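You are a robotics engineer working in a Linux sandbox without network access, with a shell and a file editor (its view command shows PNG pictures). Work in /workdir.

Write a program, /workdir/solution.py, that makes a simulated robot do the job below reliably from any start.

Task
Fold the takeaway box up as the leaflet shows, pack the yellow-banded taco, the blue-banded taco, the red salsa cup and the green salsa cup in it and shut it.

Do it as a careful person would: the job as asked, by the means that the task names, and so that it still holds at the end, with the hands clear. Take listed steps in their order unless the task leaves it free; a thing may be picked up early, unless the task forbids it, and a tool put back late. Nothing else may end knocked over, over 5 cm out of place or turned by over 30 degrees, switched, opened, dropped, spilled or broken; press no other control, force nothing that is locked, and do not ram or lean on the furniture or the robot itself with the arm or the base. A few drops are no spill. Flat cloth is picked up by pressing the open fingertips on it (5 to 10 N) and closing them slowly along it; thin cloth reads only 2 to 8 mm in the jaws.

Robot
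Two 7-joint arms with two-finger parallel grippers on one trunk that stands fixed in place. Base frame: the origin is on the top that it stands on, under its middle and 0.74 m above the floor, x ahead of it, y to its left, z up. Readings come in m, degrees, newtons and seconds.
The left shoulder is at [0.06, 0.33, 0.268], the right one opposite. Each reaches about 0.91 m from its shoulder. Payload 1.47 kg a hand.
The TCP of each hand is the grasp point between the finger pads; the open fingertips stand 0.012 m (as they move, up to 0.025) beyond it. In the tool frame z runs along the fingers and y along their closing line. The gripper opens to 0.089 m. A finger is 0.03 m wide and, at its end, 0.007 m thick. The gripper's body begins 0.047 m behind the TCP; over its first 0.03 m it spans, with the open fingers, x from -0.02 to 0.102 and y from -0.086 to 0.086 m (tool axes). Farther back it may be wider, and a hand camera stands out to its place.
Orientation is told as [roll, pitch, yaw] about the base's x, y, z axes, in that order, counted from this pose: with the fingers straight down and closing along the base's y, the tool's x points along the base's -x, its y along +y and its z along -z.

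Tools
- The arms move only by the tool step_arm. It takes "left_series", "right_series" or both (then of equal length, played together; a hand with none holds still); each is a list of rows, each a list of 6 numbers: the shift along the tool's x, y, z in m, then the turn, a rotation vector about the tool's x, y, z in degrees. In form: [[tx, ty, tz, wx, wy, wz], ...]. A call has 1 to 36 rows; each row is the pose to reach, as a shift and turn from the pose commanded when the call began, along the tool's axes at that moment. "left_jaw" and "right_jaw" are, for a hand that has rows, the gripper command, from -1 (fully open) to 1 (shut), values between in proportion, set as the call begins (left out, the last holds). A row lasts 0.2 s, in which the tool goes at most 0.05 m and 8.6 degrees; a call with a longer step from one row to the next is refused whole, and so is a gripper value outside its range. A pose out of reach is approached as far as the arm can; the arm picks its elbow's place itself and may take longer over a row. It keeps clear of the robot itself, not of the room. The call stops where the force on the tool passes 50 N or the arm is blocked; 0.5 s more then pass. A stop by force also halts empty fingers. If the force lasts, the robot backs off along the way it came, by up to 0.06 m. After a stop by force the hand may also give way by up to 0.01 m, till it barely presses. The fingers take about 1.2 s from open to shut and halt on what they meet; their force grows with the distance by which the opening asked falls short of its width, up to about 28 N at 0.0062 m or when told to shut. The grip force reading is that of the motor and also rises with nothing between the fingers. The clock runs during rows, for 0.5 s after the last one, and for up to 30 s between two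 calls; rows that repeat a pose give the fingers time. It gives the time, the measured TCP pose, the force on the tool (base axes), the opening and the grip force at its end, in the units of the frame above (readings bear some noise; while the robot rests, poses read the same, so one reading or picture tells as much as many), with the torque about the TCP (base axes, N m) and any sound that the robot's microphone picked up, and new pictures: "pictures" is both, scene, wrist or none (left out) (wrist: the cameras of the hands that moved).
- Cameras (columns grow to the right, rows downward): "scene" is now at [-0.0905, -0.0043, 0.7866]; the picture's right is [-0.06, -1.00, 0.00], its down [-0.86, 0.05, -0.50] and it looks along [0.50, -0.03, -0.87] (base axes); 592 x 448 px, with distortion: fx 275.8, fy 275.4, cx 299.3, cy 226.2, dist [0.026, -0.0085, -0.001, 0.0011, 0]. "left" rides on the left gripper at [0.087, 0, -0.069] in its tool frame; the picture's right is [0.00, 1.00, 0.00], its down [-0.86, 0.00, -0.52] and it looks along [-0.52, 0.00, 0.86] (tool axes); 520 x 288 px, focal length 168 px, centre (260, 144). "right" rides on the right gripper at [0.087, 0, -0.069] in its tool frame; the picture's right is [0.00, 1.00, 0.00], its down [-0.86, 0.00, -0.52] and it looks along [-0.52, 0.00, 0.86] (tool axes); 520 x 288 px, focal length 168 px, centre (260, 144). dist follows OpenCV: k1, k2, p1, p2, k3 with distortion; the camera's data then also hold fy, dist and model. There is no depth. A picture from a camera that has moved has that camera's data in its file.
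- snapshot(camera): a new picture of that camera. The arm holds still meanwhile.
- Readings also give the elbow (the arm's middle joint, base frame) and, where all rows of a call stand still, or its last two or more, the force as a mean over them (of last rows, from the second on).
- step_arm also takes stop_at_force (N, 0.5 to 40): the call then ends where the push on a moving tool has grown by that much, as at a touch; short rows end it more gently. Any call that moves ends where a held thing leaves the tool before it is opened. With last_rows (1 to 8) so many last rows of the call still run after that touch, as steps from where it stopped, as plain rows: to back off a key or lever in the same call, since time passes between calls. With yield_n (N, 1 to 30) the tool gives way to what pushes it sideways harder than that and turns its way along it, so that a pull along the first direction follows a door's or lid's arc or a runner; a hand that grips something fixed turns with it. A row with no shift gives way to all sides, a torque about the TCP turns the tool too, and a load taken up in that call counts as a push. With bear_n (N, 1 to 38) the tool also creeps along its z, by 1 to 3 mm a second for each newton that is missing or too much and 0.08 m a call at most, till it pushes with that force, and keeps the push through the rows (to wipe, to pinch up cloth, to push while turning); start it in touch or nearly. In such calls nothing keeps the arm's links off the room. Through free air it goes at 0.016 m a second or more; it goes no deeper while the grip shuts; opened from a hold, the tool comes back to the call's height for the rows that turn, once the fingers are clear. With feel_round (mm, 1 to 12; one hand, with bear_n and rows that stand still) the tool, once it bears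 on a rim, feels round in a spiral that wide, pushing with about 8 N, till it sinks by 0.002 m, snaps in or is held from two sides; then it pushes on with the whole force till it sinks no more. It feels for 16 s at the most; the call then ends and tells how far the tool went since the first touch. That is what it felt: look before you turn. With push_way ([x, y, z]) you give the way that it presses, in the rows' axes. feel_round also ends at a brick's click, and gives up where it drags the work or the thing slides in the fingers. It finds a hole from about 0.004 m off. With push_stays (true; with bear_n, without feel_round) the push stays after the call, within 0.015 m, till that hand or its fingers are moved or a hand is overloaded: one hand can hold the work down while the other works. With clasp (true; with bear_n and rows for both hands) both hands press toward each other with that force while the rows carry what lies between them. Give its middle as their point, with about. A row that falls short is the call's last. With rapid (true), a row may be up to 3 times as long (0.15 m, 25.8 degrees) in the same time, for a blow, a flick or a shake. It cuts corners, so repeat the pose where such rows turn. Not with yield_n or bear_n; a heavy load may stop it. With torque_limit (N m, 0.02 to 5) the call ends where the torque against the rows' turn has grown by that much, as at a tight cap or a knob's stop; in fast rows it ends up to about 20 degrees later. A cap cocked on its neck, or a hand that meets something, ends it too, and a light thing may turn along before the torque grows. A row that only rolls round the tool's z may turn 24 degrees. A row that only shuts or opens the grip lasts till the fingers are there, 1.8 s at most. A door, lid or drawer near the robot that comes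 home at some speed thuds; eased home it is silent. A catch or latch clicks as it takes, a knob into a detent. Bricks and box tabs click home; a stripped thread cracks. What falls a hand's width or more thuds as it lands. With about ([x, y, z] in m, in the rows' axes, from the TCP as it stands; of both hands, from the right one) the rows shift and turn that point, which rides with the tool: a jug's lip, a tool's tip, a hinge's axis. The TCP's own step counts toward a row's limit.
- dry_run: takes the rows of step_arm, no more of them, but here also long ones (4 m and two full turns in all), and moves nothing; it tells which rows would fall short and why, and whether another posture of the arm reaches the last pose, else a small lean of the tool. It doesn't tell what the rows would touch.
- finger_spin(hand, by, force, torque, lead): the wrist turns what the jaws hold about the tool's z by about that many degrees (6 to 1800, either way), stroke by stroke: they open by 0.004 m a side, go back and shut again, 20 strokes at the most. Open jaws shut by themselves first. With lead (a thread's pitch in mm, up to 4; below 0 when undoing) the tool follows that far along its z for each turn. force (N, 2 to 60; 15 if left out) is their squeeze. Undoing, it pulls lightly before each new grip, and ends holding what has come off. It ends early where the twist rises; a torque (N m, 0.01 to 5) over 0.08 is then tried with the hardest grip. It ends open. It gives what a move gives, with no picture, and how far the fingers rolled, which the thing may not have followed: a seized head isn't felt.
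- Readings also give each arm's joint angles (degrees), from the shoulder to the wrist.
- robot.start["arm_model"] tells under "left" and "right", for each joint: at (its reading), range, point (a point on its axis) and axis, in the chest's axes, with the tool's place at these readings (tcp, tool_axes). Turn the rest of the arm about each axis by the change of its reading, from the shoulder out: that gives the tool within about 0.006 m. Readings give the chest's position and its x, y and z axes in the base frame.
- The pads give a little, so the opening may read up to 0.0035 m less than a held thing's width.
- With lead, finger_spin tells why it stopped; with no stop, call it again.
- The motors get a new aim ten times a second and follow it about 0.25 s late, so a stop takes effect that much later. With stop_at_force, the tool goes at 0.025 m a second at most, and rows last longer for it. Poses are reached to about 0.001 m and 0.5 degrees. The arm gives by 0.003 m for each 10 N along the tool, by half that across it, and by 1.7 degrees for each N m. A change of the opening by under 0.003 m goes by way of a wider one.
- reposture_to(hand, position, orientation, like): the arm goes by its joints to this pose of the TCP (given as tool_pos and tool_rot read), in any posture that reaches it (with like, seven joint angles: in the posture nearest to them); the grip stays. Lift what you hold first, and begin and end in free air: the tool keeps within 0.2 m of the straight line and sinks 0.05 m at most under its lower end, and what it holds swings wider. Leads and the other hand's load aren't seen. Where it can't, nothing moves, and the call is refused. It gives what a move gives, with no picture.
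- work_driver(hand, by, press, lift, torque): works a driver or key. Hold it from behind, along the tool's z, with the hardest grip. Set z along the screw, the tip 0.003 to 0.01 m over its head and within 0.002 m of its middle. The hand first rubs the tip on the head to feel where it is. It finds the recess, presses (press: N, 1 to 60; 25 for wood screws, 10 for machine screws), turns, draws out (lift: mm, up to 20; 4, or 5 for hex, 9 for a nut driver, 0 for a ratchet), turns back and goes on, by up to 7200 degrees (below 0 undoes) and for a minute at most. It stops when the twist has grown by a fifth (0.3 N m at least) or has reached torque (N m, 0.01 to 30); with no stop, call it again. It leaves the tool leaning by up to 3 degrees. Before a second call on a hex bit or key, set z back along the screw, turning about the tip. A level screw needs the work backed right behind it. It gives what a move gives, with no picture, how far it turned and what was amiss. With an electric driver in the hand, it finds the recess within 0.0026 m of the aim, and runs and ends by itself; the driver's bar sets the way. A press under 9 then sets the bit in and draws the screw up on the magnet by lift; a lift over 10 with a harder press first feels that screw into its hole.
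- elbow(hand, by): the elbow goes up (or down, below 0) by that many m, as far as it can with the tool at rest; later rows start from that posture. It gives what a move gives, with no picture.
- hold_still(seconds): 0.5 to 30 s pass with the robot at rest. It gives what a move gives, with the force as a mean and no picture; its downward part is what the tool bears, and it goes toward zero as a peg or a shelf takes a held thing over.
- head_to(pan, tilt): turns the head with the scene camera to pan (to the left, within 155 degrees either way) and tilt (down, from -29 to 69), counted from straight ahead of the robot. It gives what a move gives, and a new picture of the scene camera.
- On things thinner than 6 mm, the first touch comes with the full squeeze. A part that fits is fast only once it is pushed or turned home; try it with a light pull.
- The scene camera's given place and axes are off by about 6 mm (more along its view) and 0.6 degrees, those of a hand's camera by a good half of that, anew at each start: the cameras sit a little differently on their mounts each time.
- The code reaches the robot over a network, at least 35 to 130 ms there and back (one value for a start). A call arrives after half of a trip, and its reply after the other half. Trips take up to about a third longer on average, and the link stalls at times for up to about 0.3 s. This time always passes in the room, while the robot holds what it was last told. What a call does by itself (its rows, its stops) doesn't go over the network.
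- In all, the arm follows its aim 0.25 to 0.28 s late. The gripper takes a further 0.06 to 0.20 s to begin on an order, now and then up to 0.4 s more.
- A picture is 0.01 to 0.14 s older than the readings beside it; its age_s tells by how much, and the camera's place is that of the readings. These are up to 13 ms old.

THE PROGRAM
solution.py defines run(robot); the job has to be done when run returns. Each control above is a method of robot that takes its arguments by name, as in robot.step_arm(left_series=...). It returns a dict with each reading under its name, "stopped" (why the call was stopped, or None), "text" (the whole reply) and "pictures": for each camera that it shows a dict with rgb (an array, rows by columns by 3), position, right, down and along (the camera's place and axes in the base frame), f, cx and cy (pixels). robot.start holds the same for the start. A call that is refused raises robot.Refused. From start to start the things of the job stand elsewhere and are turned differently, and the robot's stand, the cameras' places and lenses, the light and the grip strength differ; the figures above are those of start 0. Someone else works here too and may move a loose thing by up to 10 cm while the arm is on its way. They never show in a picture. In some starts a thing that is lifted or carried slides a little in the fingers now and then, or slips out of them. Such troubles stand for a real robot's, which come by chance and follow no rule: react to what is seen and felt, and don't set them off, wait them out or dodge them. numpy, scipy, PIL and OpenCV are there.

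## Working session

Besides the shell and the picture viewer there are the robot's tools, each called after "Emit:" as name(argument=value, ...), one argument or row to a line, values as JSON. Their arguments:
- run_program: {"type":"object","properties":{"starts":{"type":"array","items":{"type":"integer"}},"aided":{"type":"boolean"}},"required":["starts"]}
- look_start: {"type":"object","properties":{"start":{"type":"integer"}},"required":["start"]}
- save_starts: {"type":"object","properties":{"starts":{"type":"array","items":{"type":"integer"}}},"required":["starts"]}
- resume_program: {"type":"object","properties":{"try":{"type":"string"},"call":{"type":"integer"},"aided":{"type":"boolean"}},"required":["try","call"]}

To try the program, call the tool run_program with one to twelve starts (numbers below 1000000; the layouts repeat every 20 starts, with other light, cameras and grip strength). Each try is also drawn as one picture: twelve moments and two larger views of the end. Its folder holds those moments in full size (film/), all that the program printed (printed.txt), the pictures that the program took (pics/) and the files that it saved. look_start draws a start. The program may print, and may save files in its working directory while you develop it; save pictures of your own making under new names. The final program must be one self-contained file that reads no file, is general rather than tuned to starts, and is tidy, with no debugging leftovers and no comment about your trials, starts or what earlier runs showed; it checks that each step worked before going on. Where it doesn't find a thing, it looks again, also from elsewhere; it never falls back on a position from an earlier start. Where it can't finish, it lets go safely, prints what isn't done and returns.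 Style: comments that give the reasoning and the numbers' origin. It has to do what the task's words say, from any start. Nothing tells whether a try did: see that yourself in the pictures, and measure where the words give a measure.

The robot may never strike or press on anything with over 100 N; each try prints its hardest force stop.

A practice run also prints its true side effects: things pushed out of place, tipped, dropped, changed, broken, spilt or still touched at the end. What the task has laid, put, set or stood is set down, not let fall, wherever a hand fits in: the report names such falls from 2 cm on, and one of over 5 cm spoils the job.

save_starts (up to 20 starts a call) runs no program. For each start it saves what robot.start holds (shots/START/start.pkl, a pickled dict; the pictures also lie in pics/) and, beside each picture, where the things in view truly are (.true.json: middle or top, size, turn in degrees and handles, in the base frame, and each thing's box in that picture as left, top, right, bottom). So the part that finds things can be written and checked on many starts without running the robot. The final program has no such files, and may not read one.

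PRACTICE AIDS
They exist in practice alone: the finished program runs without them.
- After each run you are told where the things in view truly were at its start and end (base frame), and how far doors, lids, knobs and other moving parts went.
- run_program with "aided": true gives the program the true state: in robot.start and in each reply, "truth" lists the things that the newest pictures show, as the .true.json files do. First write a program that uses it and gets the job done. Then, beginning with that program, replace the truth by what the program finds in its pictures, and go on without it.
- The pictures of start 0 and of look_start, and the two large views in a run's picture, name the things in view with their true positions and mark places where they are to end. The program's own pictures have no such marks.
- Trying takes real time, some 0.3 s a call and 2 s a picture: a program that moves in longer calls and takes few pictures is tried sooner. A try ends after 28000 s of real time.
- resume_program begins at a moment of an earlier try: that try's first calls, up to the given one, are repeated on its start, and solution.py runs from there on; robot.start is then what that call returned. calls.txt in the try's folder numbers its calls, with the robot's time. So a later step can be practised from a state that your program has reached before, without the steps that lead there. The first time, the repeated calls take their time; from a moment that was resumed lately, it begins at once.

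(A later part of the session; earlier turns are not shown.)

```bash
cd /workdir; cat src/00_head.py src/10_card.py
```

```text
"""Fold a takeaway box from its flat blank, pack two tacos and two salsa cups, and shut it.

Order of the work, as on the leaflet: front and back wall up, their ears in, each side wall up
and rolled over the ears till its tabs click, food in, the lid's wings in, lid down with its
flap tucked behind the front wall.

Card springs back by 45 to 70 degrees, so every crease is bent well past its place and held for
some seconds. A flat panel cannot be got at from above, so the blank is worked at the table's
edge, where a finger can come from below. After each step the hands draw back and a jointed
model of the card is fitted to the pictures; it gives the box's place and every fold's angle.

Lengths are in m and angles in degrees unless said otherwise. The box frame has its origin in
the middle of the box's floor, X toward the front wall, Y to the left and Z up.
"""
import contextlib
import itertools
import math
import re
from functools import partial

import cv2
import numpy as np
from scipy.spatial import cKDTree
from scipy.spatial.transform import Rotation

HANDS = ('left', 'right')
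SIDE = {'left': 1, 'right': -1}
OTHER = {'left': 'right', 'right': 'left'}


class GiveUp(Exception):
    """The job cannot be carried on."""


def unit(vector):
    return np.asarray(vector, float) / np.linalg.norm(vector)


def heading(angle):
    """Cosine and sine of an angle."""
    return np.array([math.cos(math.radians(angle)), math.sin(math.radians(angle))])


def turned(rotation_vector):
    """Matrix (or matrices) of a rotation vector in degrees."""
    return Rotation.from_rotvec(rotation_vector, degrees=True).as_matrix()


def wrapped(angle, period=360):
    return (angle + period / 2) % period - period / 2


# ---------------------------------------------------------------------------- the card

HALF_THICK = 0.0015  # the card is 3 mm thick; creases lie in its middle plane


def blank_panels():
    """name: (parent, point on the crease, direction away from the parent, outline), in mm.

    The outlines are those of the flat blank in the box frame, measured in top views of it.
    """
    def both(half):
        return half + [(x, -y) for x, y in half[::-1]]

    panels = {
        'floor': (None, None, None, both([(64, 98.3), (-64, 98.3)])),
        'front': ('floor', (64, 0), (1, 0),
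                  both([(64, 95), (121.2, 95), (121.2, 11), (113, 6)])),
        'back': ('floor', (-64, 0), (-1, 0), both([(-64, 95), (-122.5, 95)])),
        'lid': ('back', (-122.5, 0), (-1, 0), both([(-122.5, 86.5), (-245.5, 86.5)])),
        'tuck': ('lid', (-245.5, 0), (-1, 0),
                 both([(-245.5, 82.4), (-278, 82.4), (-291, 77), (-296.3, 64)])),
    }
    one_side = {
        'outer': ('floor', [(64, 98.3), (64, 156.3), (-64, 156.3), (-64, 98.3)]),
        'rim': ('outer', [(61.5, 156.3), (61.5, 163.2), (-61.5, 163.2), (-61.5, 156.3)]),
        'inner': ('rim', [(61.5, 163.2), (58, 218.5), (46, 218.5), (44, 221.2), (22, 221.2),
                          (20, 218.5), (-20, 218.5), (-22, 221.2), (-44, 221.2), (-46, 218.5),
                          (-58, 218.5), (-61.5, 163.2)]),
        'front ear': ('front', [(67, 95), (69, 154), (103, 154), (117.6, 129), (120.5, 95)]),
        'back ear': ('back', [(-67, 95), (-69, 154), (-103, 154), (-117.6, 129), (-120.5, 95)]),
        'wing': ('lid', [(-123, 86.5), (-125, 96), (-136.5, 111.5), (-158, 128.3),
                         (-178, 136.8), (-220.7, 136.8), (-240, 86.5)]),
    }
    for hand, s in SIDE.items():
        for name, (parent, outline) in one_side.items():
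            parent = f'{hand} {parent}' if parent in one_side else parent
            panels[f'{hand} {name}'] = (parent, (0, outline[0][1] * s), (0, s),
                                        [(x, y * s) for x, y in outline])
    return panels


PANELS = blank_panels()
FOLDS = list(PANELS)[1:]
OUTLINES = {name: np.c_[panel[3], np.zeros(len(panel[3]))] / 1000
            for name, panel in PANELS.items()}


def rim_points(outline, step):
    """Points along an outline, and the outline's direction at each."""
    points, ways = [], []
    for a, b in zip(outline, np.roll(outline, -1, 0)):
        count = max(1, round(np.linalg.norm(b - a) / step))
        points += [a + (b - a) * (i + 0.5) / count for i in range(count)]
        ways += [unit(b - a)] * count
    return np.array(points), np.array(ways)


def face_points(outline, step):
    """Points that cover a panel, its rim included."""
    flat = outline[:, :2].astype(np.float32)
    low, high = flat.min(0), flat.max(0)
    inside = [(x, y, 0) for x in np.arange(low[0], high[0], step)
              for y in np.arange(low[1], high[1], step)
              if cv2.pointPolygonTest(flat, (float(x), float(y)), False) > 0]
    return np.vstack([outline, rim_points(outline, step)[0]] + inside)


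RIMS = {name: rim_points(outline, 0.004) for name, outline in OUTLINES.items()}
FACES = {name: face_points(outline, 0.008) for name, outline in OUTLINES.items()}


class Card(dict):
    """The box's place ('x', 'y', 'turn') and the angle of each fold (0 is flat, 90 is up).

    'rocked' is 1 if the blank rests on its lid, with the floor held up by the back crease.
    """

    def __init__(self, values=()):
        super().__init__(dict.fromkeys(['x', 'y', 'turn', 'rocked'] + FOLDS, 0.0))
        self.update(values)

    def but(self, changes):
        return Card({**self, **changes})

    @property
    def origin(self):
        return np.array([self['x'], self['y'], 0.0])

    @property
    def axes(self):
        return turned([0, 0, self['turn']])

    def to_box(self, point):
        return self.axes.T @ (point - self.origin)

    def to_base(self, point):
        return self.origin + self.axes @ point

    def frames(self):
        """For each panel the rotation and shift that take its flat outline to the base frame."""
        bends = turned([np.array([PANELS[n][2][1], -PANELS[n][2][0], 0]) * self[n] for n in FOLDS])
        rock = turned([0, -self['back'] * self['rocked'], 0])
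        hinge = np.r_[PANELS['back'][1], 0] / 1000
        frames = {'floor': (self.axes @ rock,
                            self.to_base(hinge - rock @ hinge + [0, 0, HALF_THICK]))}
        for name, bend in zip(FOLDS, bends):
            rotation, shift = frames[PANELS[name][0]]
            crease = np.r_[PANELS[name][1], 0] / 1000
            frames[name] = (rotation @ bend, shift + rotation @ (crease - bend @ crease))
        return frames

    def faces(self, between=None):
        """Both faces of every panel (or of those whose plane parts two points), as polygons."""
        return [(OUTLINES[name] + [0, 0, z]) @ rotation.T + shift
                for name, (rotation, shift) in self.frames().items()
                if between is None or np.prod((between - shift) @ rotation[:, 2]) < 0
                for z in (-HALF_THICK, HALF_THICK)]

    def cloud(self):
        """Points all over the card, in the base frame."""
        return np.vstack([FACES[n] @ rotation.T + shift
                          for n, (rotation, shift) in self.frames().items()])
```

```bash
cd /workdir; cat src/20_vision.py
```

```text
# ---------------------------------------------------------------------------- seeing the card

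CARD_TINT = np.array([0.23, 0.34])  # ln(R/G) and ln(G/B) of lit card under neutral light


def ramp(values, middle, width):
    """A soft threshold, from -1 to 1."""
    return np.clip((values - middle) / width, -1, 1)


class Camera:
    """What is learnt about a camera: its error on the mount, and its colour cast."""

    def __init__(self, shift, tilt):
        self.error = np.zeros(6)  # shift and rotation vector in the camera's own axes
        self.doubt = np.repeat([shift, tilt], 3)
        self.cast = np.zeros(2)


class View:
    """One picture, with maps that tell card, cloth and hidden parts from one another."""

    def __init__(self, camera, picture):
        self.camera, self.picture = camera, picture
        self.rgb = picture['rgb'].astype(np.float32)
        self.axes = np.array([picture[k] for k in ('right', 'down', 'along')], float)
        self.focal = np.array([picture['f'], picture.get('fy', picture['f'])])
        self.centre = np.array([picture['cx'], picture['cy']])
        self.size = np.array(self.rgb.shape[1::-1])
        self.sort_pixels()

    def sort_pixels(self):
        """Colour ratios do not change with shade, so the pixels are sorted by them.

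        ln(R/G) is 0.15 or more on card and under 0 on the green and white cloth. ln(G/B) is
        0.3 or more on card, 0.2 on the floor and under 0.12 on the white robot. The fingers
        are nearly black. Where robot or fingers are, the card may be hidden.
        """
        logs = np.log(cv2.GaussianBlur(self.rgb, (0, 0), 0.6) + 3)
        self.red = logs[..., 0] - logs[..., 1] - np.float32(self.camera.cast[0])
        self.warm = logs[..., 1] - logs[..., 2] - np.float32(self.camera.cast[1])
        self.light = np.exp(logs.max(2))
        self.light /= np.median(self.light)
        hidden = (self.light < 0.36) | ((self.warm < 0.11) & (np.abs(self.red) < 0.11))
        hidden = cv2.morphologyEx(hidden.astype(np.uint8), cv2.MORPH_OPEN, np.ones((4, 4)))
        self.shown = 1 - cv2.dilate(hidden, np.ones((5, 5))).astype(np.float32)
        self.card = np.minimum(ramp(self.red, 0.08, 0.05), ramp(self.warm, 0.265, 0.04))
        self.card *= self.shown

    @property
    def place(self):
        return self.picture['position'] + self.camera.error[:3] @ self.axes

    def project(self, points):
        """Pixels of base frame points. What lies behind the camera lands far outside."""
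        seen = (points - self.place) @ (self.axes.T @ turned(self.camera.error[3:]))
        flat = np.clip(seen[..., :2] / np.maximum(seen[..., 2:], 0.01), -30, 30)
        if self.picture.get('dist') is not None:
            k1, k2, p1, p2, k3 = self.picture['dist']
            x, y = flat[..., 0], flat[..., 1]
            r = np.minimum(x * x + y * y, 2.5)  # the lens model holds only inside the picture
            grow = 1 + k1 * r + k2 * r ** 2 + k3 * r ** 3
            flat = np.stack([x * grow + 2 * p1 * x * y + p2 * (r + 2 * x * x),
                             y * grow + p1 * (r + 2 * y * y) + 2 * p2 * x * y], -1)
        return flat * self.focal + self.centre

    def ray(self, pixel):
        """The direction of a pixel; two corrections take up the lens and the mount."""
        aim = np.array(pixel, float)
        for _ in range(3):
            ray = unit(np.r_[(aim - self.centre) / self.focal, 1] @ self.axes)
            aim += pixel - self.project(self.place + ray)
        return ray

    def paint(self, faces):
        """The mask of the pixels that these polygons of the base frame cover."""
        mask = np.zeros(self.size[::-1], np.uint8)
        if not faces:
            return mask
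        corners = np.round(self.project(np.vstack(faces)) * 16).astype(np.int32)
        for polygon in np.split(corners, np.cumsum([len(face) for face in faces[:-1]])):
            cv2.fillPoly(mask, [polygon], 1, shift=4)
        return mask


def sample(image, pixels):
    """An image's values at an array (rows by columns by 2) of pixels; 0 outside it."""
    return cv2.remap(image, pixels.astype(np.float32), None, cv2.INTER_LINEAR)


def cover(views, card):
    """Pixels of card that the model covers, less the pixels of anything else that it covers."""
    faces = card.faces()
    masks = [view.paint(faces) for view in views]
    return sum(cv2.mean(v.card, mask)[0] * cv2.countNonZero(mask) for v, mask in zip(views, masks))


def outline_marks(view, card):
    """Points of the model's silhouette: panel, point on the blank, pixel, outward normal."""
    names, flats, places, ahead = [], [], [], []
    for name, (rotation, shift) in card.frames().items():
        points, ways = RIMS[name]
        both = np.stack([points - [0, 0, HALF_THICK], points + [0, 0, HALF_THICK]])
        names += [name] * len(points)
        flats.append(both)
        places.append(both @ rotation.T + shift)
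        ahead.append((both[0] + 0.001 * ways) @ rotation.T + shift)
    flats, pixels = np.concatenate(flats, 1), view.project(np.concatenate(places, 1))
    along = view.project(np.vstack(ahead)) - pixels[0]
    pace = np.linalg.norm(along, axis=1) + 1e-9
    normals = along[:, ::-1] * [1, -1] / pace[:, None]
    mask = view.paint(card.faces()).astype(np.float32)
    every, marks = np.arange(len(names)), []
    for outward in (normals, -normals):
        # Of the card's two faces the one that reaches farther out makes the silhouette.
        face = (pixels * outward).sum(-1).argmax(0)
        pixel = pixels[face, every]
        across = sample(mask, pixel[:, None] + outward[:, None] * np.array([-3, 1.8, 4])[:, None])
        keep = (across[:, 0] > 0.5) & (across[:, 1:].max(1) < 0.5) & (pace > 0.15)
        keep &= ((pixel > 5) & (pixel < view.size - 6)).all(1)
        marks.append((np.array(names)[keep], flats[face, every][keep], pixel[keep], outward[keep]))
    return [np.concatenate(part) for part in zip(*marks)]


def find_edges(view, pixels, normals, reach):
    """How far along each normal the card ends (NaN where it does not), and which are in sight."""
    steps = np.arange(-reach - 4, reach + 4.1, 0.5)
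    lines = pixels[:, None] + normals[:, None] * steps[:, None]
    card, colour = sample(view.card, lines), sample(view.rgb, lines)
    # Three pixels of card followed by three of something else make a step of 1.
    step = cv2.filter2D(card, -1, np.array([[1.0] * 6 + [0] * 3 + [-1.0] * 6]) / 12)
    best = 8 + (step - 0.25 * np.abs(steps) / reach)[:, 8:-8].argmax(1)
    rows = np.arange(len(pixels))
    # Colour ratios are blurred; the sharpest change of colour near by gives the exact place.
    slope = np.linalg.norm(np.gradient(colour, axis=1), axis=2)
    weights = (slope * np.exp(-((steps - steps[best][:, None]) / 2) ** 2)) ** 4 + 1e-9
    offsets = (weights * steps).sum(1) / weights.sum(1)
    in_sight = sample(view.shown, lines)[:, np.abs(steps) <= 3].min(1) > 0.5
    return np.where(step[rows, best] > 0.6, offsets, np.nan), in_sight


def fit_outline(views, card, doubt, cameras=(), reaches=(10, 7, 5, 3, 3, 2)):
    """Gauss-Newton fit of the model's silhouette to the card's edges in all views.

    doubt gives the values that are free, each with how far it may be off. The errors of the
    given cameras are fitted along with them. Returns the card, and the share of its outline
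    in sight that has an edge within 1.5 pixels.
    """
    card, keys = Card(card), list(doubt)
    spread = np.concatenate([[doubt[k] for k in keys]] + [c.doubt for c in cameras])
    prior = np.concatenate([[card[k] for k in keys]] + [np.zeros(6) for c in cameras])
    values = np.concatenate([[card[k] for k in keys]] + [c.error for c in cameras])

    def apply(values):
        card.update(zip(keys, values))
        for camera, error in zip(cameras, values[len(keys):].reshape(-1, 6)):
            camera.error = error

    def misses(values, matches):
        apply(values)
        frames, out = card.frames(), []
        rotations, shifts = (np.array(part) for part in zip(*frames.values()))
        for view, panel, flats, targets, normals in matches:
            points = np.einsum('nij,nj->ni', rotations[panel], flats) + shifts[panel]
            out.append(((view.project(points) - targets) * normals).sum(1))
        return np.concatenate(out)

    agreed = 0.0
    for reach in reaches:
        matches, in_sight = [], 0
        for view in views:
            names, flats, pixels, normals = outline_marks(view, card)
            if len(names):
                offsets, shown = find_edges(view, pixels, normals, reach)
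                found = np.isfinite(offsets)
                panel = np.array([list(PANELS).index(name) for name in names])
                targets = pixels + normals * offsets[:, None]
                matches.append((view, *(a[found] for a in (panel, flats, targets, normals))))
                in_sight += (shown | found).sum()
        if in_sight < 50:
            return card, 0.0
        miss = misses(values, matches)
        slopes = np.array([misses(values + nudge, matches) - miss
                           for nudge in np.diag(spread * 0.01)]).T / 0.01
        change = np.zeros(len(values))
        for _ in range(4):
            # Neighbouring marks share their errors, so each counts as good to 2 pixels only.
            weights = 0.25 / (1 + ((miss + slopes @ change) / (0.35 * reach)) ** 2)
            change = -np.linalg.solve((slopes.T * weights) @ slopes + np.eye(len(values)),
                                      slopes.T @ (weights * miss) + (values - prior) / spread)
        values = values + change * spread
        agreed = (np.abs(misses(values, matches)) < 1.5).sum() / in_sight
    return card, agreed


def scan(views, card, key, values):
    """The card with one fold set to the value that covers best; a far one must do better."""
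    scores = [cover(views, card.but({key: v})) - 1.5 * abs(v - card[key]) for v in values]
    return card.but({key: values[int(np.argmax(scores))]})


def grid(middle, spans, steps):
    """All combinations of values round a middle, as rows."""
    lines = [m + np.arange(-round(r / s), round(r / s) + 1) * s
             for m, r, s in zip(middle, spans, steps)]
    return np.stack(np.meshgrid(*lines), -1).reshape(-1, len(lines))


def placed(points, places):
    """The points (rows) put at each of the places (rows of x, y, turn)."""
    rotations = turned(np.outer(places[:, 2], [0, 0, 1]))
    return points @ rotations.transpose(0, 2, 1) + (places * [1, 1, 0])[:, None]


def search(views, card, shift, turn):
    """The card moved, by up to shift and turn, to where most of it lies on card pixels."""
    points = card.but({'x': 0, 'y': 0, 'turn': 0}).cloud()[::17]
    best = [card['x'], card['y'], card['turn']]
    for spans, steps in (((shift, shift, turn), (0.015, 0.015, 7.5)),
                         ((0.012, 0.012, 6), (0.004, 0.004, 2))):
        places = grid(best, spans, steps)
        scores = [sum(sample(v.card, v.project(placed(points, part))).sum(1) for v in views)
                  for part in np.array_split(places, len(places) // 1000 + 1)]
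        best = places[np.concatenate(scores).argmax()]
    return card.but(dict(zip(('x', 'y', 'turn'), best)))


def track(views, card, worked, loose):
    """Fit the card. Worked folds may be anywhere, loose ones near their last angle."""
    for key in worked:
        card = scan(views, card, key, np.arange(-60, 125, 6))
    doubt = {key: 8 if key in worked else 2 for key in FOLDS if key in loose or key in worked}
    return fit_outline(views, card, {'x': 0.02, 'y': 0.02, 'turn': 6, **doubt})


def learn_cast(views, points):
    """Measure each camera's colour cast, and sort the pixels anew.

    At least a quarter of the points have to lie on the blank. It is the reddest large thing on
    the table, so its tint is found as the peak nearest to the reddest quarter.
    """
    for camera in {view.camera for view in views}:
        tints = np.vstack([sample(np.dstack([v.red, v.warm, v.light]), v.project(points[None]))[0]
                           for v in views if v.camera is camera])
        tints = tints[tints[:, 2] > 0.5, :2]
        if len(tints) > 200:
            peak = tints[tints[:, 0] >= np.percentile(tints[:, 0], 75)]
            for _ in range(6):
                peak = tints[np.linalg.norm(tints - np.median(peak, 0), axis=1) < 0.1]
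            camera.cast += np.median(peak, 0) - CARD_TINT
    for view in views:
        view.sort_pixels()


def table_edge(views, card):
    """The x at which the green cloth ends, or None.

    The cloth hangs down beyond the edge, so only cameras over the table are asked.
    """
    xs, ys = np.arange(0.25, 0.55, 0.001), np.arange(-0.4, 0.4, 0.005)
    table = np.stack([*np.meshgrid(xs, ys), np.zeros((len(ys), len(xs)))], -1)
    ends = []
    for view in views:
        pixels = view.project(table)
        clear = view.shown * (1 - cv2.dilate(view.paint(card.faces()), np.ones((5, 5))))
        cloth = sample(ramp(-view.red, -0.08, 0.05) * clear, pixels)
        step = cv2.filter2D(cloth, -1, np.array([[1.0] * 10 + [0] + [-1.0] * 10]) / 20)
        end = xs[step.argmax(1)]
        ends += list(end[(step.max(1) > 0.7) & (end > view.place[0])])
    return np.median(ends) if len(ends) > 20 else None


# ---------------------------------------------------------------------------- seeing the food

TACOS = ('yellow-banded taco', 'blue-banded taco')
CUPS = ('red salsa cup', 'green salsa cup')
TACO_SIZE = np.array([0.104, 0.039, 0.028])  # measured in top views; the band is 24 mm wide
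CUP_WIDTH, CUP_HEIGHT = 0.045, 0.030  # the lid: a 30 mm disc of colour in a white ring
CUP_LYING = 77  # a cup tapers to a 32 mm foot, so on its side it has tipped by this much


def taco_model():
    """Points on a taco, a bar with round ends, their normals, and which are on the band."""
    x, angle = grid((0, 90), (0.049, 130), (0.0027, 10)).T
    slim = np.sqrt(1 - (np.maximum(np.abs(x) - 0.034, 0) / 0.018) ** 2)
    normals = np.c_[0 * x, np.cos(np.radians(angle)), np.sin(np.radians(angle))]
    points = normals * slim[:, None] * TACO_SIZE / 2 + np.c_[x, 0 * x, 0 * x + TACO_SIZE[2] / 2]
    return points, normals, np.abs(x) < 0.012


def cup_model():
    """Points on a cup's lid, their normals, and which are on the coloured disc."""
    flat = grid((0, 0), (0.022, 0.022), (0.002, 0.002))
    radius = np.linalg.norm(flat, axis=1)
    flat, radius = flat[radius < CUP_WIDTH / 2], radius[radius < CUP_WIDTH / 2]
    points = np.c_[flat, np.full(len(flat), CUP_HEIGHT)]
    return points, np.tile([0, 0, 1.0], (len(flat), 1)), radius < 0.015


def tipped_cup_model(tipped):
    """The same for a whole cup that has tipped toward +x. Its body has the salsa's colour."""
    lid, up, disc = cup_model()
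    z, angle = grid((0.0145, 0), (0.014, 175), (0.0035, 7)).T
    cos, sin = np.cos(np.radians(angle)), np.sin(np.radians(angle))
    radius = np.where(z > 0.027, CUP_WIDTH / 2, 0.016 + 0.17 * z)
    droop = (CUP_WIDTH / 2 - radius) / (z - 0.027)  # the rim hides what is close under it
    points = np.vstack([lid[::3], lid[disc][::3] * [1, 1, 0], np.c_[radius * cos, radius * sin, z]])
    normals = np.vstack([up[::3], -up[disc][::3],
                         np.c_[cos, sin, droop] / np.hypot(1, droop)[:, None]])
    tip = turned([0, tipped, 0])
    points = (points - [0, 0, CUP_HEIGHT / 2]) @ tip.T
    return (points - [0, 0, points[:, 2].min()], normals @ tip.T,
            np.r_[disc[::3], disc[disc][::3], z < 0.027])


# For each food and each angle by which it may have tipped: its model, and how far that has to be
# shifted from a patch of colour and turned.
FOOD_MODELS = {**dict.fromkeys(TACOS, {0: (taco_model(), 0.012, 90)}),
               **dict.fromkeys(CUPS, {0: (cup_model(), 0.012, 0),
                                      CUP_LYING: (tipped_cup_model(CUP_LYING), 0.018, 180),
                                      180: (tipped_cup_model(180), 0.012, 0)})}


def food_maps(view, name, deepen):
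    """Where the food's own colour is, and where its foil or white ring may be (-1 to 1).

    The limits lie about half way between each colour's ratios and those of card and cloth.
    Glare fades a lid's colour toward that of its white ring; deepen is a factor against that.
    """
    red, warm = view.red * deepen, 0.1 + (view.warm - 0.1) * deepen
    colour = {
        'yellow': np.minimum(ramp(warm, 0.8, 0.15), ramp(-np.abs(red - 0.28), -0.25, 0.1)),
        'blue': np.minimum(ramp(-warm, 0.08, 0.1), ramp(-red, 0.15, 0.1)),
        'red': np.minimum(ramp(red, 0.35, 0.1), ramp(red - warm, 0.25, 0.1)),
        'green': np.minimum(ramp(warm, 0.52, 0.08), ramp(-red, 0.12, 0.08)),
    }[re.match(r'\w+', name).group()]
    colour = np.minimum(colour, ramp(view.light, 0.25, 0.05))
    # Foil and ring are grey or white: less warm than card and less green than the cloth.
    grey = ramp(view.red + 0.5 * (0.2 - view.warm), 0.0 if name in TACOS else -0.1, 0.04)
    return colour, np.minimum.reduce([grey, ramp(-view.warm, -0.33, 0.08), -colour])


def match_food(view, model, maps, clear, place, height):
    """Refine a rough place (x, y, turn). Returns it, and how well colour and rest agree."""
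    (points, normals, coloured), most_shift, most_turn = model
    for shift, turn in zip((most_shift, 0.003, 0.001), np.minimum(most_turn, [180, 12, 3])):
        step = min(shift / 2, 0.006)
        places = grid(place, (shift, shift, turn), (step, step, min(turn / 3, 15) or 1))
        at = placed(points + [0, 0, height], places)
        # Each point counts by the area that it shows to the camera.
        facing = (placed(normals, places * [0, 0, 1]) * (view.place - at)).sum(2).clip(0)
        pixels = view.project(at)
        # What a wall hides counts neither way, but a food that is mostly hidden cannot score.
        weights = facing * sample(clear, pixels)
        scores = np.array([(sample(image, pixels) * weights)[:, part].sum(1)
                           / (0.8 * weights + 0.2 * facing + 1e-9)[:, part].sum(1)
                           for image, part in zip(maps, (coloured, ~coloured))])
        best = scores.sum(0).argmax()
        place = places[best]
    return place, scores[:, best]


def inside(card, point):
    """Whether a point lies over the box's floor, between its walls."""
    return bool((np.abs(card.to_box(np.r_[point[:2], 0])[:2]) < [0.0625, 0.09]).all())


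def patches(view, colour, edge):
    """Middle and pixel count of each patch of a colour that is over the table and of about a
    food's size: a band or a lid shows 2 to 12 square cm."""
    _, _, stats, middles = cv2.connectedComponentsWithStats((colour > 0).astype(np.uint8))
    for pixels, middle in zip(stats[1:, cv2.CC_STAT_AREA], middles[1:]):
        if pixels < 15:
            continue
        ray = view.ray(middle)
        point = view.place + ray * (0.027 - view.place[2]) / min(ray[2], -1e-3)
        depth = (point - view.place) @ view.axes[2]
        area = pixels * (depth / view.focal[0]) ** 2 * (ray @ view.axes[2])
        on_table = -0.15 < point[0] < edge + 0.04 and abs(point[1]) < 0.65
        # A ray flatter than 25 degrees may pass over the table to things beyond it.
        if ray[2] < -0.42 and on_table and 0.00012 < area < 0.0016:
            yield point, pixels


def find_food(views, name, card, edge, ways_up, expected=None):
    """Where a food is (x, y, turn, how far it has tipped), on the table or in the box, or None.

    Each patch of its colour is tried against its model; the good match seen from nearest wins.
    Two weaker signs count only where the food is expected: a lid that glare has faded, and a
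    taco's foil with little of its band, which is thin and dull when seen from its end.
    """
    best, best_rank = None, 0.0
    passes = (1, 2.2) if name in CUPS and expected is not None else (1,)
    for view, deepen in itertools.product(views, passes):
        maps = food_maps(view, name, deepen)
        leads = [(point, pixels, [0.35 * deepen, 0.15 * deepen])
                 for point, pixels in patches(view, maps[0], edge)
                 if deepen == 1 or np.linalg.norm(point[:2] - expected[:2]) < 0.02]
        if name in TACOS and expected is not None:
            leads.append((np.r_[expected[:2], 0.027], 1, [-0.3, 0.65]))
        for point, pixels, least in leads:
            clear = 1 - view.paint(card.faces(between=(view.place, point))).astype(np.float32)
            for tipped in ways_up:
                place, scores = match_food(view, FOOD_MODELS[name][tipped], maps, clear,
                                           [*point[:2], 0], 2 * HALF_THICK * inside(card, point))
                rank = scores.mean() ** 3 * math.sqrt(pixels)
                if (scores > least).all() and rank > best_rank:
                    best, best_rank = np.r_[place, tipped], rank
    return best
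```

```bash
cd /workdir; cat src/30_hands.py src/40_route.py src/50_job.py
```

```text
# ---------------------------------------------------------------------------- the hands
#
# A pose is [x, y, z, yaw, lean_x, lean_y]: the TCP, the hand's turn about its fingers, and how
# far its wrist leans toward +x and +y. The left hand has its camera at the back at yaw 0,
# forward at 180 and outward at 270; the right hand has the same at the negative yaws. Yaws are
# never wrapped, so that a path between two of them stays within the wrist's range.

FINGERS_DOWN = np.diag([-1.0, 1.0, -1.0])
OPEN = 0.089
EMPTY = 0.0012  # shut fingers that read less than this hold nothing; on card they read 3 mm
FAR_SIDE = np.array([-0.015, 0, 0])  # a finger's narrow side away from the camera (half of 30 mm)
FINGER_BACK = np.array([0, 0.0045, 0])  # a point on the back of a shut fingertip


class Upset(Exception):
    """A step cannot go on as planned: the hands draw back, look, and try again."""


def tool_axes(poses):
    """The tool's axes (as columns) at a pose, or at each of an array of them."""
    zero = 0 * poses[..., 3]
    lean = turned(np.stack([-poses[..., 5], poses[..., 4], zero], -1))
    return lean @ turned(np.stack([zero, zero, poses[..., 3]], -1)) @ FINGERS_DOWN


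def pose_of(position, axes, near_yaw):
    up = -axes[:, 2]
    aslant = np.hypot(*up[:2])
    lean = up[:2] / max(aslant, 1e-9) * math.degrees(math.atan2(aslant, up[2]))
    rest = tool_axes(np.r_[0, 0, 0, 0, lean]).T @ axes
    yaw = -math.degrees(math.atan2(rest[1, 0], rest[0, 0]))
    return np.r_[position, near_yaw + wrapped(yaw - near_yaw), lean]


def finger_length(width):
    """How far the fingertips stand beyond the TCP: they swing on links of 55 mm, from 12 mm
    beyond it when open to 25 mm when nearly shut."""
    return math.sqrt(0.055 ** 2 - (width / 2 - 0.009) ** 2) - 0.030


def tip_pose(tip, yaw, lean, width, offset=(0, 0, 0)):
    """The pose that puts the fingertips' middle, plus an offset in tool axes, at a point."""
    pose = np.r_[tip, yaw, lean].astype(float)
    pose[:3] -= tool_axes(pose) @ (np.array([0, 0, finger_length(width)]) + offset)
    return pose


def raised(pose, height):
    return pose + [0, 0, height, 0, 0, 0]


def rows_for(start, path):
    """Rows of step_arm for a path. Past half a turn the rotation vector keeps its direction."""
    axes, rows, last = tool_axes(start), [], np.zeros(3)
    for pose in path:
        turn = Rotation.from_matrix(axes.T @ tool_axes(pose)).as_rotvec(degrees=True)
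        long_way = turn * (1 - 360 / max(np.linalg.norm(turn), 1e-9))
        last = turn if np.linalg.norm(turn - last) <= np.linalg.norm(long_way - last) else long_way
        rows.append([*axes.T @ (pose - start)[:3], *last])
    return rows


class Hand:
    """One arm. Its rows count from the pose last commanded, which is kept as aim."""

    def __init__(self, job, name):
        self.job, self.name, self.side = job, name, SIDE[name]
        self.shoulder = np.array([0.06, 0.33 * self.side, 0.268])
        self.aim, self.aim_known = self.pose, True
        self.laden = self.pinching = False  # whether it holds a food, or the card

    @property
    def other(self):
        return self.job.hands[OTHER[self.name]]

    def reading(self, key):
        return self.job.reply.get(f'{self.name}_{key}')

    @property
    def pose(self):
        """The measured pose. The wrist's last joint tells which of the equal yaws it has."""
        position = np.array(self.reading('tool_pos'))
        axes = Rotation.from_euler('xyz', self.reading('tool_rot'), degrees=True).as_matrix()
        yaw = self.bearing(position) + self.side * (180 + self.reading('joint angles')[6])
        return pose_of(position, axes @ FINGERS_DOWN, yaw)

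    @property
    def force(self):
        """The force on the tool in the box's axes; the mean where there is one."""
        mean = self.reading('mean force')
        return self.job.card.axes.T @ (self.reading('force') if mean is None else mean)

    @property
    def width(self):
        return self.reading('width')

    @property
    def grip(self):
        return self.reading('grasp_force')

    def bearing(self, point):
        return math.degrees(math.atan2(point[1] - self.shoulder[1], point[0] - self.shoulder[0]))

    def miss(self, pose):
        """What to add to a pose to make up for the 1 to 3 mm by which the arm stands off it."""
        return np.clip(pose - self.pose, -0.003, 0.003) * [1, 1, 1, 0, 0, 0]

    def go(self, path, width=None, pace=0.045, spin=8, rest=0, touch=None):
        """Move through a pose or a list of them, at most pace m and spin degrees a row, and
        stay for rest rows. With touch (N) stop there, and return whether that happened."""
        if any(hand.pinching and hand.width < EMPTY for hand in (self, self.other)):
            raise Upset('the card has slipped out')
        poses, ahead = [self.aim, *np.atleast_2d(path)], []
        for a, b in zip(poses, poses[1:]):
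            rows = max(np.linalg.norm((b - a)[:3]) / pace, np.linalg.norm((b - a)[3:]) / spin)
            ahead += list(np.linspace(a, b, max(1, math.ceil(rows - 1e-6)) + 1)[1:])
        ahead += ahead[-1:] * rest
        order = {}
        if width is not None:
            self.pinching = False
            order[f'{self.name}_jaw'] = float(np.clip(1 - 2 * width / OPEN, -1, 1))
        if touch is not None:
            order['stop_at_force'] = touch
        part, ahead = ahead[:36], ahead[36:]
        order[f'{self.name}_series'] = rows_for(self.aim, part)
        reply = self.job.note(self.job.robot.step_arm(**order))
        if reply['stopped']:
            others_aim = self.other.aim
            for hand in (self, self.other):
                hand.aim, hand.aim_known = hand.pose, False
            holding = self.laden or self.pinching or self.other.pinching
            if 'left the tool' in reply['stopped'] and not holding:
                # Card that slides off open fingers also ends a call. The stop takes the other
                # hand's push away, so that is put back before going on.
                self.other.go(others_aim)
                done = min(int(re.search(r'row (\d+)', reply['text']).group(1)), len(part))
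                return self.go(part[done - 1:] + ahead, width, touch=touch)
            if touch is not None and 'left the tool' not in reply['stopped']:
                return True
            raise Upset(reply['stopped'])
        self.aim = part[-1]
        if 'out of reach' in reply['text']:
            self.aim, self.aim_known = self.pose, False
            if np.linalg.norm((self.aim - part[-1])[:3]) > 0.008:
                raise Upset(f'the {self.name} hand cannot reach its place')
        return bool(ahead) and self.go(ahead, width, touch=touch)

    def feel_to(self, path, touch=15, rest=1):
        """Go slowly through what should be free air; a touch there ends the step."""
        if self.go(path, touch=touch, rest=rest):
            raise Upset(f'the {self.name} hand met something')

    def jaws(self, width, rest=4):
        self.go(self.aim, width, rest=rest)

    def travel(self, goal, width=None, load=(), **options):
        """Go to a pose by a way that clears the box, the food and the robot itself."""
        room = Room(self, max(width or 0, self.width), load)
        self.go(route(room, self.aim, goal), width, **options)

    def dry_run(self, path):
        return self.job.robot.dry_run(**{f'{self.name}_series': rows_for(self.aim, path)})['text']

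    def reposture(self, joints):
        angles = Rotation.from_matrix(tool_axes(self.aim) @ FINGERS_DOWN).as_euler('xyz', True)
        self.job.note(self.job.robot.reposture_to(
            hand=self.name, position=self.aim[:3].tolist(), orientation=angles.tolist(),
            like=list(joints)))
        self.aim_known = True

    def take_aim(self):
        """After a stop the commanded pose is known only roughly; set it anew, in free air."""
        if not self.aim_known:
            self.reposture(self.reading('joint angles'))

    def hold_down(self, pose, force):
        """Set the fingertips on the card at this pose and press with that force (N).

        The arm gives 0.4 mm for each newton, but as little as 0.1 mm close to its base, so the
        push is built up in small steps. Under load the tip creeps some 2.5 mm away from the
        shoulder. Open fingers are not to be pushed sideways against that: they would fold in.
        """
        stride = 0.004 if force < 25 else 0.002
        creep = unit((self.shoulder - pose[:3])[:2]) * 0.0026
        self.feel_to(raised(pose, 0.005))
        self.go(pose + [*creep, -stride, 0, 0, 0], pace=0.003, rest=2)
        if self.pose[2] > pose[2] + 0.005:
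            raise Upset('the holding hand did not get down to the card')
        for _ in range(12):
            error = self.force - [0, 0, force]
            error[:2] *= self.width < 0.05 and self.force[2] > 5
            if np.abs(error).max() <= 2.5 or self.aim[2] < pose[2] - 0.02:
                break
            give = np.clip(0.8 * (self.pose - self.aim)[2] / max(self.force[2], 1), 5e-5, 4.2e-4)
            shift = self.job.card.axes @ np.clip(error * [4.2e-4, 4.2e-4, give], -stride, stride)
            self.go(self.aim + np.r_[shift, 0, 0, 0], pace=0.003, rest=2)
        if self.force[2] < 0.6 * force:
            raise Upset('the holding hand found nothing to press on')

    def lift_off(self, *then):
        """End a push straight upward, so that the card is not dragged along."""
        pose = self.pose
        self.go([pose, raised(pose, 0.004)], pace=0.006)
        self.go([raised(pose, 0.05), *then])


# ---------------------------------------------------------------------------- ways through the air


def hand_balls(width):
    """Balls (x, y, z, radius in tool axes) that enclose a hand; the last one is the wrist."""
    tip, balls = finger_length(width), []
    for s in (1, -1):
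        balls += [(0, s * (width / 2 + 0.003), tip - 0.012, 0.015),  # fingertip
                  (0, s * (width / 2 + 0.006), tip - 0.04, 0.016),  # finger
                  (0, s * (width / 2 + 0.025), -0.055, 0.02),  # knuckle
                  (0, s * 0.028, -0.065, 0.03)]  # palm
    return np.array(balls + [(0.092, 0, -0.086, 0.026), (0.055, 0, -0.11, 0.02),  # camera
                             (0, 0, -0.11, 0.05), (-0.035, 0, -0.10, 0.028), (0, 0, -0.18, 0.04),
                             (0, 0, -0.25, 0.055)])


def arm_balls(hand, poses, width, load=()):
    """Middles and radii of the balls of load, hand and (the last two) forearm at each pose."""
    balls = np.vstack([*load, hand_balls(width)])
    middles = poses[:, None, :3] + balls[:, :3] @ tool_axes(poses).transpose(0, 2, 1)
    wrists = middles[:, -1]
    toward = hand.shoulder - wrists
    toward[:, 2] = np.maximum(toward[:, 2], 0) + 0.05  # the elbow stays above the wrist
    toward /= np.linalg.norm(toward, axis=1, keepdims=True)
    forearms = wrists[:, None] + toward[:, None] * [[0.07], [0.14]]
    return np.concatenate([middles, forearms], 1), np.r_[balls[:, 3], 0.055, 0.05]


def food_balls(name, place):
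    """Balls that enclose a food at its place."""
    return [np.r_[place[:2] + along * heading(place[2]), 0.013, 0.024]
            for along in ((-0.032, 0, 0.032) if name in TACOS else (0,))]


def rod_distance(points, start, end):
    start, along = np.array(start, float), np.subtract(end, start)
    share = np.clip((points - start) @ along / (along @ along), 0, 1)
    return np.linalg.norm(points - start - share[..., None] * along, axis=-1)


class Room:
    """What one hand has to keep clear of; the robot does not keep its hands apart by itself."""

    def __init__(self, hand, width, load=(), skip=None):
        self.hand, self.width, self.load = hand, width, load
        self.card = cKDTree(hand.job.card.cloud())
        middles, radii = arm_balls(hand.other, hand.other.aim[None], hand.other.width)
        things = [np.c_[middles[0], radii]]
        for name, place in hand.job.food.items():
            things += food_balls(name, place) if name != skip else []
        self.things = np.vstack(things)

    def gaps(self, poses, table=True):
        """The least clearance at each pose. The arm's own limits count as obstacles too."""
        middles, radii = arm_balls(self.hand, poses, self.width, self.load)
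        to_things = np.linalg.norm(middles[:, :, None] - self.things[:, :3], axis=-1)
        free = np.minimum.reduce([
            self.card.query(middles, distance_upper_bound=0.1)[0],
            (to_things - self.things[:, 3]).min(-1),
            rod_distance(middles, (0, 0, 0), (-0.03, 0, 0.8)) - 0.03,  # the head's post
            rod_distance(middles, (0.045, 0, 0), (0.045, 0, 0.08)) - 0.03,  # and its foot
            # The leaflet's board leans back by 34 degrees from just behind the post.
            (middles[..., ::2] + [0.075, 0]) @ heading(34),
            middles[..., 2] + (0.01 if table else 1)])
        for hand in (self.hand, self.hand.other):
            column = rod_distance(middles[:, :-2], hand.shoulder * [1, 1, 0], hand.shoulder)
            free[:, :-2] = np.minimum(free[:, :-2], column - 0.072)
        # The elbow lets the wrist be 0.215 to 0.66 m from the shoulder, and the wrist rolls
        # 175 degrees either way from the arm's own direction.
        arm = middles[:, -3] - self.hand.shoulder
        length = np.linalg.norm(arm, axis=1)
        roll = poses[:, 3] - np.degrees(np.arctan2(arm[:, 1], arm[:, 0])) - 180 * self.hand.side
        return np.minimum.reduce([(free - radii).min(1), length - 0.215, 0.66 - length,
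                                  (175 - np.abs(roll)) * 0.002])

    def shafts(self, poses):
        """The least clearance on the last 90 mm down to each of these poses on the table."""
        return np.min([self.gaps(raised(poses, z), table=False) for z in (0, 0.03, 0.06, 0.09)], 0)


def turn_lean(poses, way):
    """Poses with the lean turned by the yaw; between such poses a hand keeps its tilt."""
    poses = np.array(poses, float)
    lean = (poses[..., 4] + 1j * poses[..., 5]) * np.exp(1j * way * np.radians(poses[..., 3]))
    poses[..., 4], poses[..., 5] = lean.real, lean.imag
    return poses


def route(room, start, goal, margin=0.022):
    """A short way by two points that keeps the margin where it can (a cross-entropy search).

    With a load the way is also kept low, and the hand's tilt steady.
    """
    laden = len(room.load) > 0
    ends = turn_lean([start, goal], -1)
    shares = np.linspace(0, 1, 11)[1:, None]

    def corners(vias):
        both = np.broadcast_to(ends, (len(vias), 2, 6))
        return np.concatenate([both[:, :1], vias, both[:, 1:]], 1)

    def costs(vias):
        points = corners(vias)
        legs = np.diff(points, axis=1)
        poses = turn_lean(points[:, :-1, None] + legs[:, :, None] * shares, 1)
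        gaps = room.gaps(poses.reshape(-1, 6)).reshape(poses.shape[:3])
        lengths = np.linalg.norm(legs * [1, 1, 1, 0.001, 0.002, 0.002], axis=2, keepdims=True)
        toll = 1 + (np.maximum(0, margin - gaps) / 0.004) ** 2 + 15 * laden * poses[..., 2]
        return ((lengths / len(shares) + 0.003) * toll).sum((1, 2)), gaps.min((1, 2))

    best = straight = ends[0] + (ends[1] - ends[0]) * np.array([[1], [2]]) / 3
    (lowest,), (gap,) = costs(best[None])
    enough = min(0.012, room.gaps(np.array([start, goal])).min() - 0.002)
    for attempt in range(5 if gap < margin else 0):
        middle = straight
        spread = np.array([0.08, 0.08, 0.06, 45] + [0 if laden else 12] * 2) * (1 + attempt / 3)
        for _ in range(14):
            vias = middle + spread * room.hand.job.dice.standard_normal((80, 2, 6))
            cost, gaps = costs(vias)
            top = np.argsort(cost)[:10]
            middle, spread = vias[top].mean(0), (spread + vias[top].std(0)) / 2
            if cost[top[0]] < lowest:
                best, lowest, gap = vias[top[0]], cost[top[0]], gaps[top[0]]
        if gap >= enough:
            break
    points = corners(best[None])[0]
    path = [np.linspace(a, b, int(abs(b[3] - a[3]) / 15) + 2)[1:]
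            for a, b in zip(points, points[1:])]
    return list(turn_lean(np.vstack(path), 1))


# ---------------------------------------------------------------------------- keeping track

LOCKED_SIDE = {'outer': 90, 'rim': 89, 'inner': 91, 'front ear': 90, 'back ear': 90}
# X and Y of each food in the box. The tacos lie from front to back, a finger's room apart.
SPOTS = dict(zip(TACOS + CUPS, [(-0.004, -0.04), (-0.004, 0.013), (-0.029, 0.042), (0.021, 0.042)]))
GOOD_FIT, FAIR_FIT = 0.85, 0.7  # shares of the card's outline that have to match
STEADY_LID = 26  # a lid that stands lower than this is heavy enough to rock the blank back


class Job:
    """The robot, and all that is known of the box and the food."""

    def __init__(self, robot):
        self.robot, self.reply = robot, robot.start
        self.hands = {name: Hand(self, name) for name in HANDS}
        self.left, self.right = self.hands['left'], self.hands['right']
        # The mounts' errors, as given for the robot: 6 mm and 0.6 degrees, half that on a hand.
        self.cameras = {'scene': Camera(0.006, 0.6), 'left': Camera(0.0035, 0.35),
                        'right': Camera(0.0035, 0.35)}
        self.card = self.seen_card = Card({'x': 0.25})  # a stand-in till the blank is found
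        self.worked = []  # folds bent since the last look
        self.tabs = dict.fromkeys(HANDS, 0)  # how many tabs of each side are home
        self.edge = None  # x of the table's far edge
        self.food = {}  # name: (x, y, turn, tipped), of what has still to be packed
        self.packed = {}  # name: (X, Y), of what is in the box
        self.mislaid = set()  # food that has slipped or gone missing, and so may have tipped over
        self.dice = np.random.default_rng(0)  # so that a second try takes another way
        self.clicks = 0  # heard since a side wall was last checked

    @property
    def locked(self):
        return [side for side, tabs in self.tabs.items() if tabs >= 2]

    def note(self, reply):
        self.reply = reply
        self.clicks += reply['text'].count('click')
        return reply

    def wait(self, seconds):
        self.note(self.robot.hold_still(seconds=seconds))

    def pose(self, tip, yaw, lean_x=0, lean_y=0, width=0.0, offset=(0, 0, 0)):
        """As tip_pose, with point, yaw and lean given in the box frame."""
        return tip_pose(self.card.to_base(np.array(tip, float)), yaw + self.card['turn'],
                        self.card.axes[:2, :2] @ [lean_x, lean_y], width, offset)

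    def expect(self, changes):
        """Note what a step should have done; the next look starts from there."""
        self.card = self.card.but(changes)
        self.worked += [key for key in changes if key in FOLDS]

    def look(self, *cameras):
        return [View(self.cameras[name], self.robot.snapshot(camera=name)['pictures'][name])
                for name in cameras or self.cameras]

    def refit(self, views):
        """Fit the card as expected; failing that, search for it and doubt every fold."""
        held = [f'{side} {fold}' for side in self.locked for fold in LOCKED_SIDE]
        loose = [key for key in FOLDS if key not in held]
        card = track(views, self.card, [], [])[0]
        fits = [track(views, card, [key for key in loose if key in self.worked], loose)]
        guesses = [self.card, self.seen_card]
        if self.card['back'] < STEADY_LID:
            guesses.append(self.card.but({'rocked': 1 - self.card['rocked'], 'back': 18}))
        for guess in guesses:
            if max(agreed for _, agreed in fits) < GOOD_FIT:
                card = track(views, search(views, guess, 0.135, 45), [], [])[0]
                fits.append(track(views, card, loose, loose))
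        return max(fits, key=lambda fit: fit[1])

    def find(self, views, name, expected=None, ways_up=None):
        ways_up = ways_up or (FOOD_MODELS[name] if name in self.mislaid else [0])
        return find_food(views, name, self.card, self.edge, ways_up, expected)

    def sight(self, hand, name, *hints):
        return self.find(self.look(hand.name), name, *hints)

    def note_place(self, name, place):
        """A food counts as packed once it is seen on its spot in the folded box."""
        if place is None:
            return
        spot = self.card.to_box(np.r_[place[:2], 0])[:2]
        askew = place[3] or name in TACOS and abs(wrapped(place[2] - self.card['turn'], 180)) > 20
        off = spot - SPOTS[name]
        if name in TACOS:
            off[1] -= np.clip(off[1], -0.024, 0)  # it is to be slid that way in any case
        if len(self.locked) == 2 and np.abs(off).max() < 0.014 and not askew:
            self.packed[name] = spot
            self.food.pop(name, None)
        else:
            self.food[name] = place

    def note_food(self, views):
        for name in TACOS + CUPS:
            if name not in self.packed:
                self.note_place(name, self.find(views, name))


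def watch_pose(hand, back=0.0):
    """Ahead of the box and to its side, with the camera looking down and back at it."""
    card, s = hand.job.card, hand.side
    tip = [max(card['x'], 0.29) + 0.06, card['y'] + (0.15 + back) * s, 0.18 + back]
    return tip_pose(tip, 225 * s, [15.5, 15.5 * s], OPEN)


def stand_by(hand, pose):
    """Bring a hand to a pose in free air and open it, which clears its camera's view."""
    if np.abs((hand.aim - pose) * [1, 1, 1, 0.002, 0.002, 0.002]).max() > 0.02:
        hand.travel(pose, rest=2)
    hand.take_aim()
    if hand.width < OPEN - 0.004:
        hand.jaws(OPEN)


def stand_aside(hand, way=0.08):
    stand_by(hand, watch_pose(hand) + [0, way * hand.side, 0, 0, 0, 0])


def take_stance(job):
    """Bring both hands well out, with the elbows up and no joint near its limit."""
    # The hand that is farther over on the other's side clears the middle first.
    for hand in sorted(job.hands.values(), key=lambda hand: hand.side * hand.aim[1]):
        stand_by(hand, np.array([0.40, 0.28 * hand.side, 0.26, 180 * hand.side, 0, 0]))
        hand.reposture([0, 0, 0, 120, 0, 70, 0])


def review(first):
    """Draw both hands back, this one first, and see where the box is and how it is folded."""
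    job = first.job
    for back in (0.0, 0.07):
        for hand in (first, first.other):
            stand_by(hand, watch_pose(hand, back))
        views = job.look()
        card, agreed = job.refit(views)
        if agreed > FAIR_FIT:
            job.card = job.seen_card = card
            job.worked = []
            job.note_food(views)
            return
    raise GiveUp('the box cannot be made out')


def box_moved(hand):
    """Whether the box has been moved since the last look; if so its new place is noted."""
    job = hand.job
    views = job.look(hand.name, 'scene')
    here, agreed = track(views, job.card, [], [])
    there, rival = track(views, search(views, job.card, 0.12, 30), [], [])
    found = there if rival > agreed + 0.1 else here
    shift = np.linalg.norm(found.origin - job.card.origin)
    moved = shift > 0.008 or abs(found['turn'] - job.card['turn']) > 4
    if moved and max(agreed, rival) > 0.5:
        job.card = found
    return job.card is found


def confirm(hand):
    """Just before a first touch, see that the box is still where it was."""
    if box_moved(hand):
        raise Upset('the box has been moved')


def survey(job):
    """Find the blank, the table's edge and the food, and calibrate the cameras on the blank.

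    A camera's error on its mount turns with the hand and the blank's place does not, so views
    at several yaws tell the two apart.
    """
    take_stance(job)
    job.robot.head_to(pan=0, tilt=62)
    views = job.look()
    learn_cast(views, grid((0.22, 0, 0), (0.12, 0.3, 0), (0.005, 0.005, 1)))
    job.card = search(views, job.card, 0.21, 75)
    for hand in job.hands.values():
        s = hand.side
        stand_by(hand, np.array([0.31, job.card['y'] / 2 + 0.15 * s, 0.17, 270 * s, 0, 15 * s]))
    views += job.look(*HANDS)
    for hand in job.hands.values():
        s = hand.side
        stand_by(hand, np.array([0.33, job.card['y'] / 2 + 0.20 * s, 0.21, 150 * s, 12, 15 * s]))
    views += job.look(*HANDS)
    for hand in job.hands.values():
        stand_by(hand, watch_pose(hand))
    views += job.look()
    learn_cast(views, job.card.cloud())
    card, agreed = fit_outline(views, job.card, {'x': 0.02, 'y': 0.02, 'turn': 6},
                               list(job.cameras.values()))
    edge = table_edge(views, card)
    if agreed > GOOD_FIT and edge is not None:
        job.card = job.seen_card = card
        job.edge = edge
        job.note_food(views)


def look_for(job, name):
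    """Look for a food from over each part of the table in turn."""
    for x, y in ((0.36, 0.44), (0.32, 0.16), (0.44, 0.30)):
        for hand in (job.right, job.left) if name in TACOS else (job.left, job.right):
            stand_aside(hand.other)
            stand_by(hand, np.array([x, y * hand.side, 0.27, 180 * hand.side, 8, 0]))
            job.note_food(job.look(hand.name, 'scene'))
            if name in job.food or name in job.packed:
                return
    raise Upset(f'the {name} cannot be found')
```

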